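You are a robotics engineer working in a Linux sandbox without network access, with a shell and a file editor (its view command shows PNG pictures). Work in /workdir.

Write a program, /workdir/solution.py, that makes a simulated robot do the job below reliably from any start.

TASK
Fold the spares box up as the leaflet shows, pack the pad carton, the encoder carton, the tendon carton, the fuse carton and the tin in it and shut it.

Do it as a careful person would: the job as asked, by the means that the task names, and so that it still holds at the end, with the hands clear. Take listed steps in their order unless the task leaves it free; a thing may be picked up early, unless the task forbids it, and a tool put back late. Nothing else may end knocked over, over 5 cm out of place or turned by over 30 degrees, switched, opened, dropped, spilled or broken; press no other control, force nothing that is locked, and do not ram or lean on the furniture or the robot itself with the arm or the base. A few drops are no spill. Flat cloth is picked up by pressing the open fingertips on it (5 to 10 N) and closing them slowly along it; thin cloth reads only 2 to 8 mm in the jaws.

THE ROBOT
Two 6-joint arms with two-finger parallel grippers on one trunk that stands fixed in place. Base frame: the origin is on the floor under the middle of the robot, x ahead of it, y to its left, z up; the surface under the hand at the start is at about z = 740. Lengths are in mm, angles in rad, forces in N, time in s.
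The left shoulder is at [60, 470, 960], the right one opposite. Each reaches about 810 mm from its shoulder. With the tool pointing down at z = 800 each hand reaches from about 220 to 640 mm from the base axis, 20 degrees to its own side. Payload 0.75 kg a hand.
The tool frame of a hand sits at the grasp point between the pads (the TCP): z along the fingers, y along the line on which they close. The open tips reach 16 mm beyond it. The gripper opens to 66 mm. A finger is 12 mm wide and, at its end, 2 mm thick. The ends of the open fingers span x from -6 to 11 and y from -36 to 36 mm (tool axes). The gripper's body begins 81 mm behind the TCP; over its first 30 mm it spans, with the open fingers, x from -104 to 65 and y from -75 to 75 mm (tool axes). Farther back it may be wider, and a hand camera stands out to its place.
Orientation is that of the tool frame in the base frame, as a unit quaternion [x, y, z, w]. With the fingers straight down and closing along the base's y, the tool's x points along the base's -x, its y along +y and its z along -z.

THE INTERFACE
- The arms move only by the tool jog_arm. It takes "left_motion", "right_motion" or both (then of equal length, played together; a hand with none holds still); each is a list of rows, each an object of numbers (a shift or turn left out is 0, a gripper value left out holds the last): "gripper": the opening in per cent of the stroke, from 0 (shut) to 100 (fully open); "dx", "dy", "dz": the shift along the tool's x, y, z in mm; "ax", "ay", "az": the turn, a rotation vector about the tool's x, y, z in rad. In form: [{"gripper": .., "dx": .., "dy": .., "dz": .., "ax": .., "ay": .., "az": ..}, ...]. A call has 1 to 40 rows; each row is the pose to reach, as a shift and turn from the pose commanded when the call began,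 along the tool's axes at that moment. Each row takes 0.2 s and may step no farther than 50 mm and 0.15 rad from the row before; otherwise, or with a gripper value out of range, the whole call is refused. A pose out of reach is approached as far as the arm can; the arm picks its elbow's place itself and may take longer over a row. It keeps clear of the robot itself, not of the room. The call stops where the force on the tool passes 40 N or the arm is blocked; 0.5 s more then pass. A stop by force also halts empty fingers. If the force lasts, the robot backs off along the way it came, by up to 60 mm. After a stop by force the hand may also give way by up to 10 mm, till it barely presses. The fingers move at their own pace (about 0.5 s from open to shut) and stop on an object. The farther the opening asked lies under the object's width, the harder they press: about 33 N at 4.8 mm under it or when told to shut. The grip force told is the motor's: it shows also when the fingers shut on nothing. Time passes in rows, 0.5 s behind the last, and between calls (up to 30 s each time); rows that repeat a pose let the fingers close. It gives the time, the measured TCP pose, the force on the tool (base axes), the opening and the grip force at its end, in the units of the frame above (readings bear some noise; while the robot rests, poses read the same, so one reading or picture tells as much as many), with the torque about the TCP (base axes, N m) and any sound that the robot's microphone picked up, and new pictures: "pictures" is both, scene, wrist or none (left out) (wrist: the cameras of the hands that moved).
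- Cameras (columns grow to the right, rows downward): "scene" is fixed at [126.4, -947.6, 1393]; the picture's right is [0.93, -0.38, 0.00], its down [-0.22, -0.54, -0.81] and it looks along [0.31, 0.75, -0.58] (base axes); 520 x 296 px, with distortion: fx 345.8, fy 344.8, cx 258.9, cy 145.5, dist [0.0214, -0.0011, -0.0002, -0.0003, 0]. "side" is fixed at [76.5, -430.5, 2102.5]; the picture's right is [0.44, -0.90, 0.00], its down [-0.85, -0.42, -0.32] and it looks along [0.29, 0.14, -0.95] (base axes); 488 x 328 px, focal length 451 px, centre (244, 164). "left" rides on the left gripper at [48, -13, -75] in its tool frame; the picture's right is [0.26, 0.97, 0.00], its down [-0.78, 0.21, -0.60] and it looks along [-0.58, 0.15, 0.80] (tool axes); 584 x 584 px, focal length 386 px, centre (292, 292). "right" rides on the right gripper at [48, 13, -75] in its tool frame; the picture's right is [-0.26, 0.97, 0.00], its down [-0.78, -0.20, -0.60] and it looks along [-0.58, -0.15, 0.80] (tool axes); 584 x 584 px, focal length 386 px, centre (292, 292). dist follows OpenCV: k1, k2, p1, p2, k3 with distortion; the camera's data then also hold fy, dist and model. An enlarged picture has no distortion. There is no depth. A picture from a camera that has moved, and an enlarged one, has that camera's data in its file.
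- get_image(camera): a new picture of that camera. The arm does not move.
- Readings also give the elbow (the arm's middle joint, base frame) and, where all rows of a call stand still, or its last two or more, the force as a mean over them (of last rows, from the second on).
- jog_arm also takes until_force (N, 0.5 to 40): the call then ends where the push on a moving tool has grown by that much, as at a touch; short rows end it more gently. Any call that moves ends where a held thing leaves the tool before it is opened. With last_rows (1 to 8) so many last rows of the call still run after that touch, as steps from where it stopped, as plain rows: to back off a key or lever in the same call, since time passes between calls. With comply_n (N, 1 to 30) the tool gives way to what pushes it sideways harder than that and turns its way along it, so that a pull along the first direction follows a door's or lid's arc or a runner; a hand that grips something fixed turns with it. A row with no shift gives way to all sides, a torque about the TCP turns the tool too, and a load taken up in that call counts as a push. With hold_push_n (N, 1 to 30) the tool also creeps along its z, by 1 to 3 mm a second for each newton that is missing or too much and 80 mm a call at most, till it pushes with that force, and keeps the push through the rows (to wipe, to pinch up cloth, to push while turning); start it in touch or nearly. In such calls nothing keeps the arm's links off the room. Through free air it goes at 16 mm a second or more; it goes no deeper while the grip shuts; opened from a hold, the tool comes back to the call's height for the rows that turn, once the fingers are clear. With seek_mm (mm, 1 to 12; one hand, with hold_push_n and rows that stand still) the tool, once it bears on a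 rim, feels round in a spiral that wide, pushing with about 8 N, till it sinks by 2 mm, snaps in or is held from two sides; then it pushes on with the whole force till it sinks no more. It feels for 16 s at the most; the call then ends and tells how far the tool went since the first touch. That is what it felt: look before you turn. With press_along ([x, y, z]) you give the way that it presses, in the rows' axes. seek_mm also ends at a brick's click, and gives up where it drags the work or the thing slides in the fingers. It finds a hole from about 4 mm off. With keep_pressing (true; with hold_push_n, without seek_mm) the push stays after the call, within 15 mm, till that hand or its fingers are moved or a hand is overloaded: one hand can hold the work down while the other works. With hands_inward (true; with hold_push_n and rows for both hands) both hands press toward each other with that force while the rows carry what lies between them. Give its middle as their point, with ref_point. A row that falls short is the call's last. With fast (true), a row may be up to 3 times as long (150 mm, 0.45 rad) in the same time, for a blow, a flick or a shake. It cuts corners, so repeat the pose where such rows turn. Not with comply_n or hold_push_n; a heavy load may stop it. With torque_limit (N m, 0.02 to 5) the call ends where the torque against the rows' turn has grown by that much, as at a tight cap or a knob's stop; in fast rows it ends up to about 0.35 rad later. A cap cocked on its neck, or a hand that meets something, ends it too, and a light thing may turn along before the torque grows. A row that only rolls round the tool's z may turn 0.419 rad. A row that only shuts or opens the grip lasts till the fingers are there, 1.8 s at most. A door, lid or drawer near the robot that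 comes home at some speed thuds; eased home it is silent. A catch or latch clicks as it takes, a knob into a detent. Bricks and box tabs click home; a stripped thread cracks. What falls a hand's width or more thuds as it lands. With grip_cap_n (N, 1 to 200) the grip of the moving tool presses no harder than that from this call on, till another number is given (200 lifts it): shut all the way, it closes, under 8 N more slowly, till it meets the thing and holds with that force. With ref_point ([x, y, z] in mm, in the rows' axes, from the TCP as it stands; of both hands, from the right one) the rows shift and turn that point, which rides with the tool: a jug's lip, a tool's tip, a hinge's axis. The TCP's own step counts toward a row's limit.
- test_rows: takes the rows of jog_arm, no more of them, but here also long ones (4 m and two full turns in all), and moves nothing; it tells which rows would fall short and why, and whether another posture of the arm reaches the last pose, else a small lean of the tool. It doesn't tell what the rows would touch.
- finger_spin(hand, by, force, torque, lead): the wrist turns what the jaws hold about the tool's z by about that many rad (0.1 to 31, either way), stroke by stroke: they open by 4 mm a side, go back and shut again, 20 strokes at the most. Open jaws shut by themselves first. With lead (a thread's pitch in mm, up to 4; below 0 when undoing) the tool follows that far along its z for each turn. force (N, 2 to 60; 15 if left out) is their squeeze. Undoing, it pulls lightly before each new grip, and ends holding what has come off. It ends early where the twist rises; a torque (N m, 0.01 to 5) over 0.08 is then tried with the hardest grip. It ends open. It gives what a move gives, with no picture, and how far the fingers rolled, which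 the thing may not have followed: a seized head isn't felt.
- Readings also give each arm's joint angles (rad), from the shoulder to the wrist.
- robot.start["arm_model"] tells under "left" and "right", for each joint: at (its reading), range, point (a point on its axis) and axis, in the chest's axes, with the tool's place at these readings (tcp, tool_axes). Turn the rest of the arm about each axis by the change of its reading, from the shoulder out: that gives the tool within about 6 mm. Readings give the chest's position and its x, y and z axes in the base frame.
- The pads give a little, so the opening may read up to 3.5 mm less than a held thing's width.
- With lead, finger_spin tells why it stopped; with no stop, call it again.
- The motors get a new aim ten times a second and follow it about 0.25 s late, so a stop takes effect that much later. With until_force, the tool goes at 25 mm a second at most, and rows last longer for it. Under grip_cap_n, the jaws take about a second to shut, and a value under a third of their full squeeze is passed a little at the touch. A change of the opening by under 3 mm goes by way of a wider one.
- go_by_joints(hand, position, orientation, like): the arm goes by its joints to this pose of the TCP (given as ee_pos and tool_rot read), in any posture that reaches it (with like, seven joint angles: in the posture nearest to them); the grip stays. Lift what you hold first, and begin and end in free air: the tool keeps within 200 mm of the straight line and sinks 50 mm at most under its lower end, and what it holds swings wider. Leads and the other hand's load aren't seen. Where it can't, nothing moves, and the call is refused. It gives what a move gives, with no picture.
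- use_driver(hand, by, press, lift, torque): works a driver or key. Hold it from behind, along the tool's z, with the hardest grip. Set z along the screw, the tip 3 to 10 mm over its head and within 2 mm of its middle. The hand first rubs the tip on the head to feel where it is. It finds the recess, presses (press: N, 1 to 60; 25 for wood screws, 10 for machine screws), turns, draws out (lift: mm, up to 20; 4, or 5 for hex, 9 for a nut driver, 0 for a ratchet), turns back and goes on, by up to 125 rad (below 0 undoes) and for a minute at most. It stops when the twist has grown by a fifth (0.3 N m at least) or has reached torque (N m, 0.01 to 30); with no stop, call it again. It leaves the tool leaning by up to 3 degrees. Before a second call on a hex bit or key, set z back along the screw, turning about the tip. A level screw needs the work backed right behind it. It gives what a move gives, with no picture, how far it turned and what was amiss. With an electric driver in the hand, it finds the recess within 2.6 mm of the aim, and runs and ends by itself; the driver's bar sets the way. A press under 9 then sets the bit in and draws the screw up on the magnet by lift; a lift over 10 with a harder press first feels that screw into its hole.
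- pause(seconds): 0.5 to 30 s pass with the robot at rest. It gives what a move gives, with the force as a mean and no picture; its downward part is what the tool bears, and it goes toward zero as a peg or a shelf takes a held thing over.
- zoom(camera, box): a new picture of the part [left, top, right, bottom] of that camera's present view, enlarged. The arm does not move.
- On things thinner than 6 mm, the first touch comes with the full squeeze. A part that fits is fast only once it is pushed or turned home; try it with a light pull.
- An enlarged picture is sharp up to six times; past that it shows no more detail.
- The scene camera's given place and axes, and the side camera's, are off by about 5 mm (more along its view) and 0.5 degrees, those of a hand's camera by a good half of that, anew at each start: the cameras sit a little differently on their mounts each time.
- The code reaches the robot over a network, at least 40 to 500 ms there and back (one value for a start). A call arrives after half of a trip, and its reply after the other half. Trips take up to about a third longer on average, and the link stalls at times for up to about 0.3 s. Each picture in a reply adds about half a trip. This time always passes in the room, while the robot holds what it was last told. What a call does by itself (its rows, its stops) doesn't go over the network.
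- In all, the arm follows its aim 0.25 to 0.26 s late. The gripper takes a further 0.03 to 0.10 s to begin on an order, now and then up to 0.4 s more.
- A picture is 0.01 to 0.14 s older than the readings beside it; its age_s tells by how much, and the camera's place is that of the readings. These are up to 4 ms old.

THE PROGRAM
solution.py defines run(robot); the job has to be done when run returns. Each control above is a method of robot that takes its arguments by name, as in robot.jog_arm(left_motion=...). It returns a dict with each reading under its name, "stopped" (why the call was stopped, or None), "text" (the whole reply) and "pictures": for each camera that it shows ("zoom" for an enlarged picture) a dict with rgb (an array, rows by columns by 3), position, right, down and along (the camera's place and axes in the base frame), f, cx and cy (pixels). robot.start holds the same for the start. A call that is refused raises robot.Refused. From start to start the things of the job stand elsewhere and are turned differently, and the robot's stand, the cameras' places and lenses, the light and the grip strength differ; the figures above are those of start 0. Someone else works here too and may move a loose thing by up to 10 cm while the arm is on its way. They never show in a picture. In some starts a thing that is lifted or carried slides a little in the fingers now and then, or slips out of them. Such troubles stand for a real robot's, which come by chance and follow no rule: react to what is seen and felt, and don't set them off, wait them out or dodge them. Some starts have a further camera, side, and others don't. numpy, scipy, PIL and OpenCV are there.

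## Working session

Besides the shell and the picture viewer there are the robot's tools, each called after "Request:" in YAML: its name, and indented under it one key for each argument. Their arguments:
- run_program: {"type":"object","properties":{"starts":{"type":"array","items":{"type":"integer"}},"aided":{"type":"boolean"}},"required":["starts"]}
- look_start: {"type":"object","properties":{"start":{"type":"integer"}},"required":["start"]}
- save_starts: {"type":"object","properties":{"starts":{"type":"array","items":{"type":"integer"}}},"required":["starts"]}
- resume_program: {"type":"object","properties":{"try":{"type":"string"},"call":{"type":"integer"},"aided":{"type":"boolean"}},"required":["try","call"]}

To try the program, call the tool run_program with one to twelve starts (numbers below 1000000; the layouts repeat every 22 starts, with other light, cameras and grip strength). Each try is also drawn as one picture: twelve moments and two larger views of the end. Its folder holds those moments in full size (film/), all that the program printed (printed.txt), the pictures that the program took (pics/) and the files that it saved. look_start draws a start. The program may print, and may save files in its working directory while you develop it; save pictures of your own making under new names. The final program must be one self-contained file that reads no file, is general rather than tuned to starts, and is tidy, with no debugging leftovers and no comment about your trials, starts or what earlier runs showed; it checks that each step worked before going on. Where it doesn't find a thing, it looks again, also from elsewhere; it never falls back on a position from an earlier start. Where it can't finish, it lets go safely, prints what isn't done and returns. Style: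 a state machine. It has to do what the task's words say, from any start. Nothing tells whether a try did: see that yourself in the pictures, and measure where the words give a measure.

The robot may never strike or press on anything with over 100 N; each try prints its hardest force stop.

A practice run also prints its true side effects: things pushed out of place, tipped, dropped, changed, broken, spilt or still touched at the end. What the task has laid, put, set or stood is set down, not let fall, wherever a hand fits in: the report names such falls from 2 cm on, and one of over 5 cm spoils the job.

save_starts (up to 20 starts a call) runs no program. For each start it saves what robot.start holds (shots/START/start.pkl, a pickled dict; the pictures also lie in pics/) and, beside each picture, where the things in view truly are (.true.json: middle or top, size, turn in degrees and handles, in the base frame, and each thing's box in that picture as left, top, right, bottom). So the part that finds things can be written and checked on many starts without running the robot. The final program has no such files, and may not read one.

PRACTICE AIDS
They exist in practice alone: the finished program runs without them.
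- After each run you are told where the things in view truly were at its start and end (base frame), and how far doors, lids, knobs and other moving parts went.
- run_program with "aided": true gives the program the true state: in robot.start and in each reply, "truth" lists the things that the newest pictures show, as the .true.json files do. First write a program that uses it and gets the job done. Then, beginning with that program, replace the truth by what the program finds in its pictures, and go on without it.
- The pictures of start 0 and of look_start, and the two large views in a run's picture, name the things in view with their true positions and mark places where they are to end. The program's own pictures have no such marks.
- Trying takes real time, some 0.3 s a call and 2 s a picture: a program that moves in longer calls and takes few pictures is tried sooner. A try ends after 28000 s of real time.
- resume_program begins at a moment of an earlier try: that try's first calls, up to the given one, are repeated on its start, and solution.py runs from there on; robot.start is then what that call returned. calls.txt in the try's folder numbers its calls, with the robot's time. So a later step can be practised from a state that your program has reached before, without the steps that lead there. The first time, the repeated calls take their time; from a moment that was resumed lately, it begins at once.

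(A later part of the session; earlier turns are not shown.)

View /workdir/out/b.png

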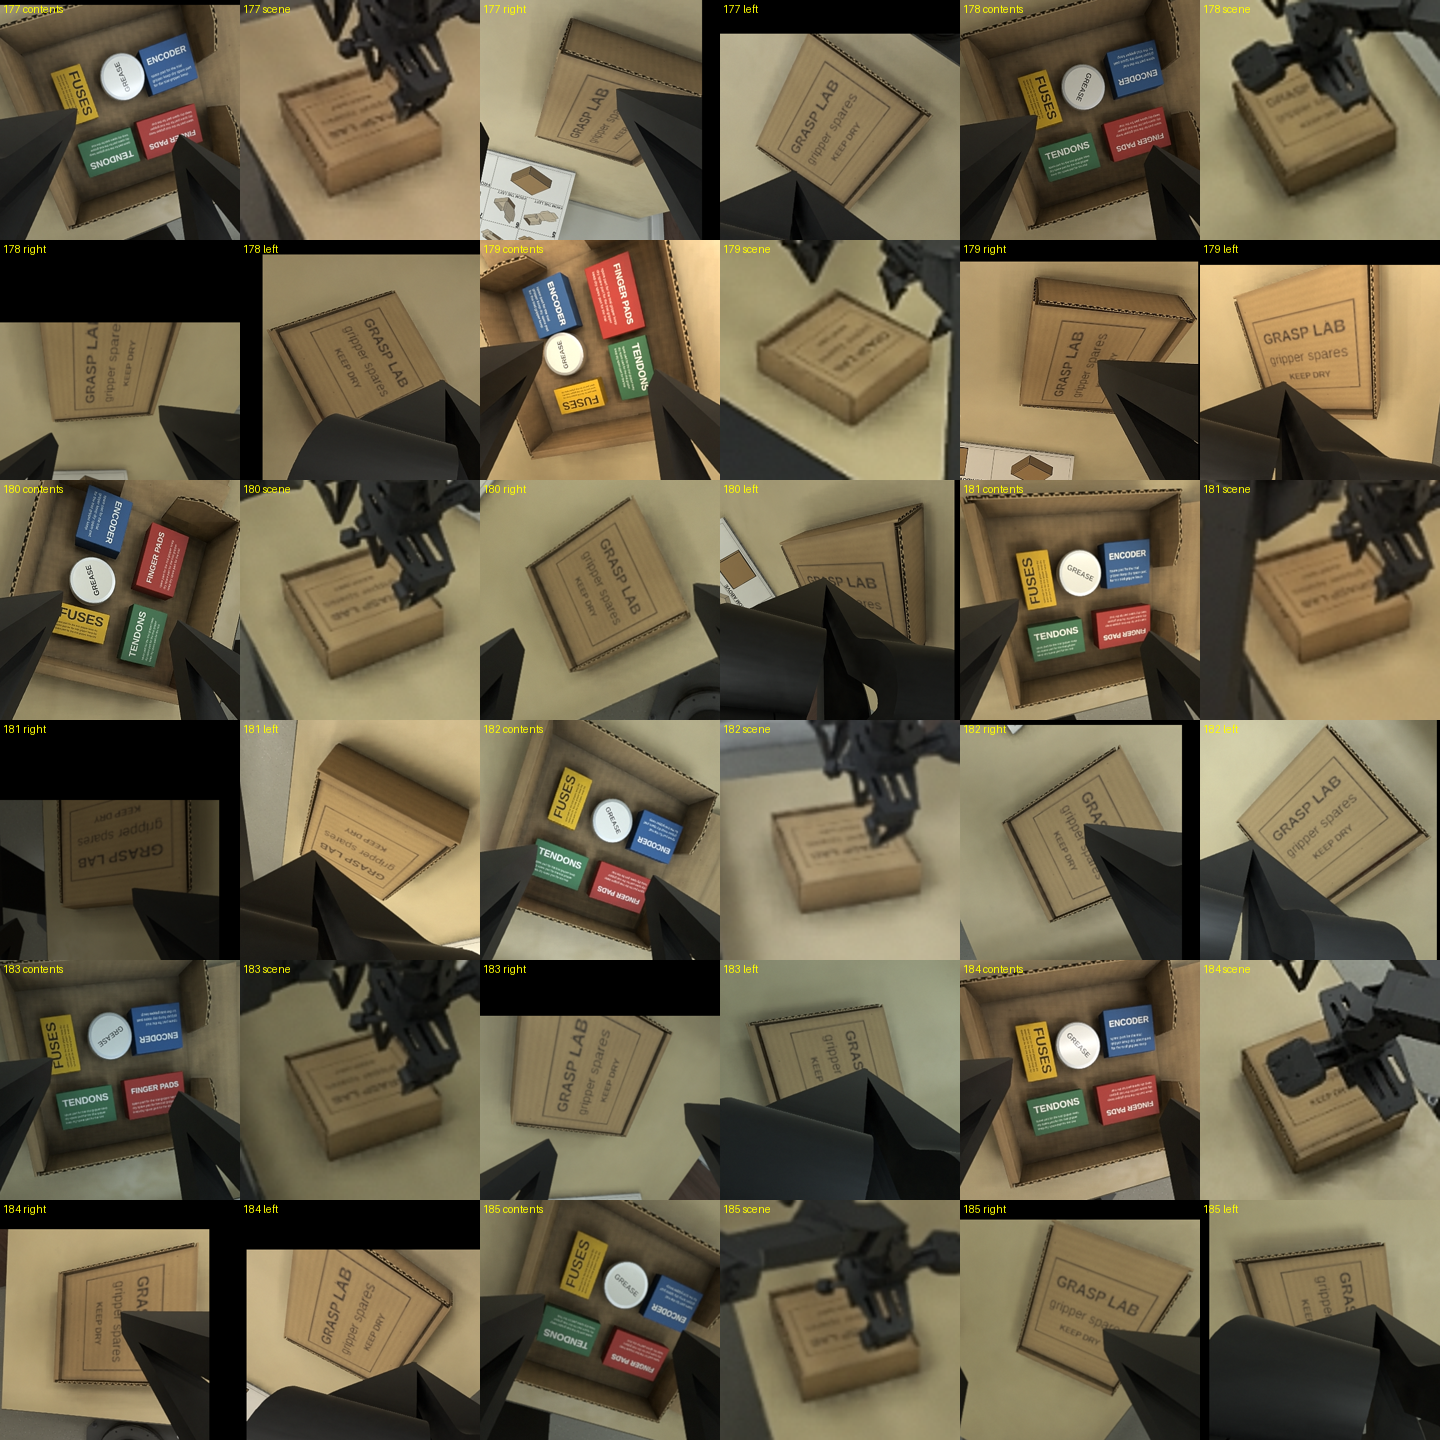

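View /workdir/runs/099_start176/film.png

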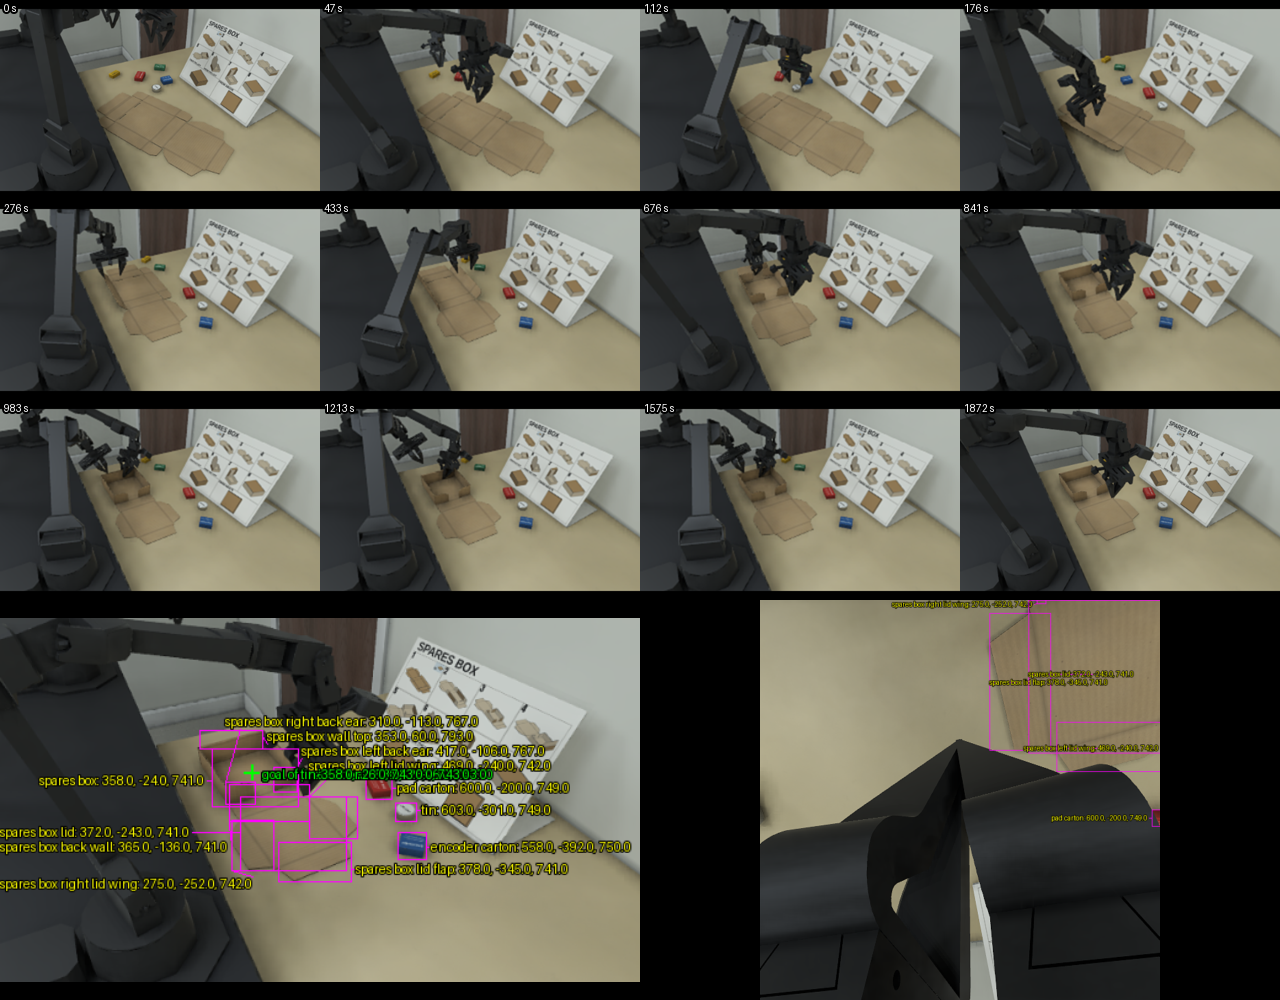

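```bash
cd /workdir && cmp solution.py runs/099_start176/solution.py && echo "identical to the tested file"; sed -n 1,22p solution.py; grep -nE "open\(|pickle|truth|say\(|DEV|imwrite|\.save\(|TODO" solution.py; grep -n "print(" solution.py
```

```text
identical to the tested file
"""Folds the spares box as its leaflet shows, packs the four cartons and the tin, and shuts it.

Lengths are in mm. A pose is a 4 x 4 matrix; a hand's pose is that of the point midway between
its fingertips. The box frame lies on the table under the middle of the box's floor, with y
toward the front wall and z up.
"""
import collections
import contextlib
import copy
import itertools
import re

import cv2
import numpy as np
from scipy.ndimage import distance_transform_edt, map_coordinates
from scipy.spatial.transform import Rotation

X, Y, Z = np.eye(3)
TABLE = 740.0


# ---------------------------------------------------------------- geometry
963:        self.covered = self.footprint([box])
987:    def footprint(self, boxes):
1876:        on_blank = self.table.footprint([self.tracker.box])[self.table.cells(place)]
2155:                    print(f"Trouble with {self.STEPS[self.state]}: {trouble}.")
2158:            print("The box is folded, packed and shut.")
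2161:            print("Not done: " + "; ".join(steps) + ".")
2165:            print(f"The hands could not be drawn clear: {trouble}.")
2214:        return self.table.footprint(boxes + stations) | self.table.paint(apron)
```

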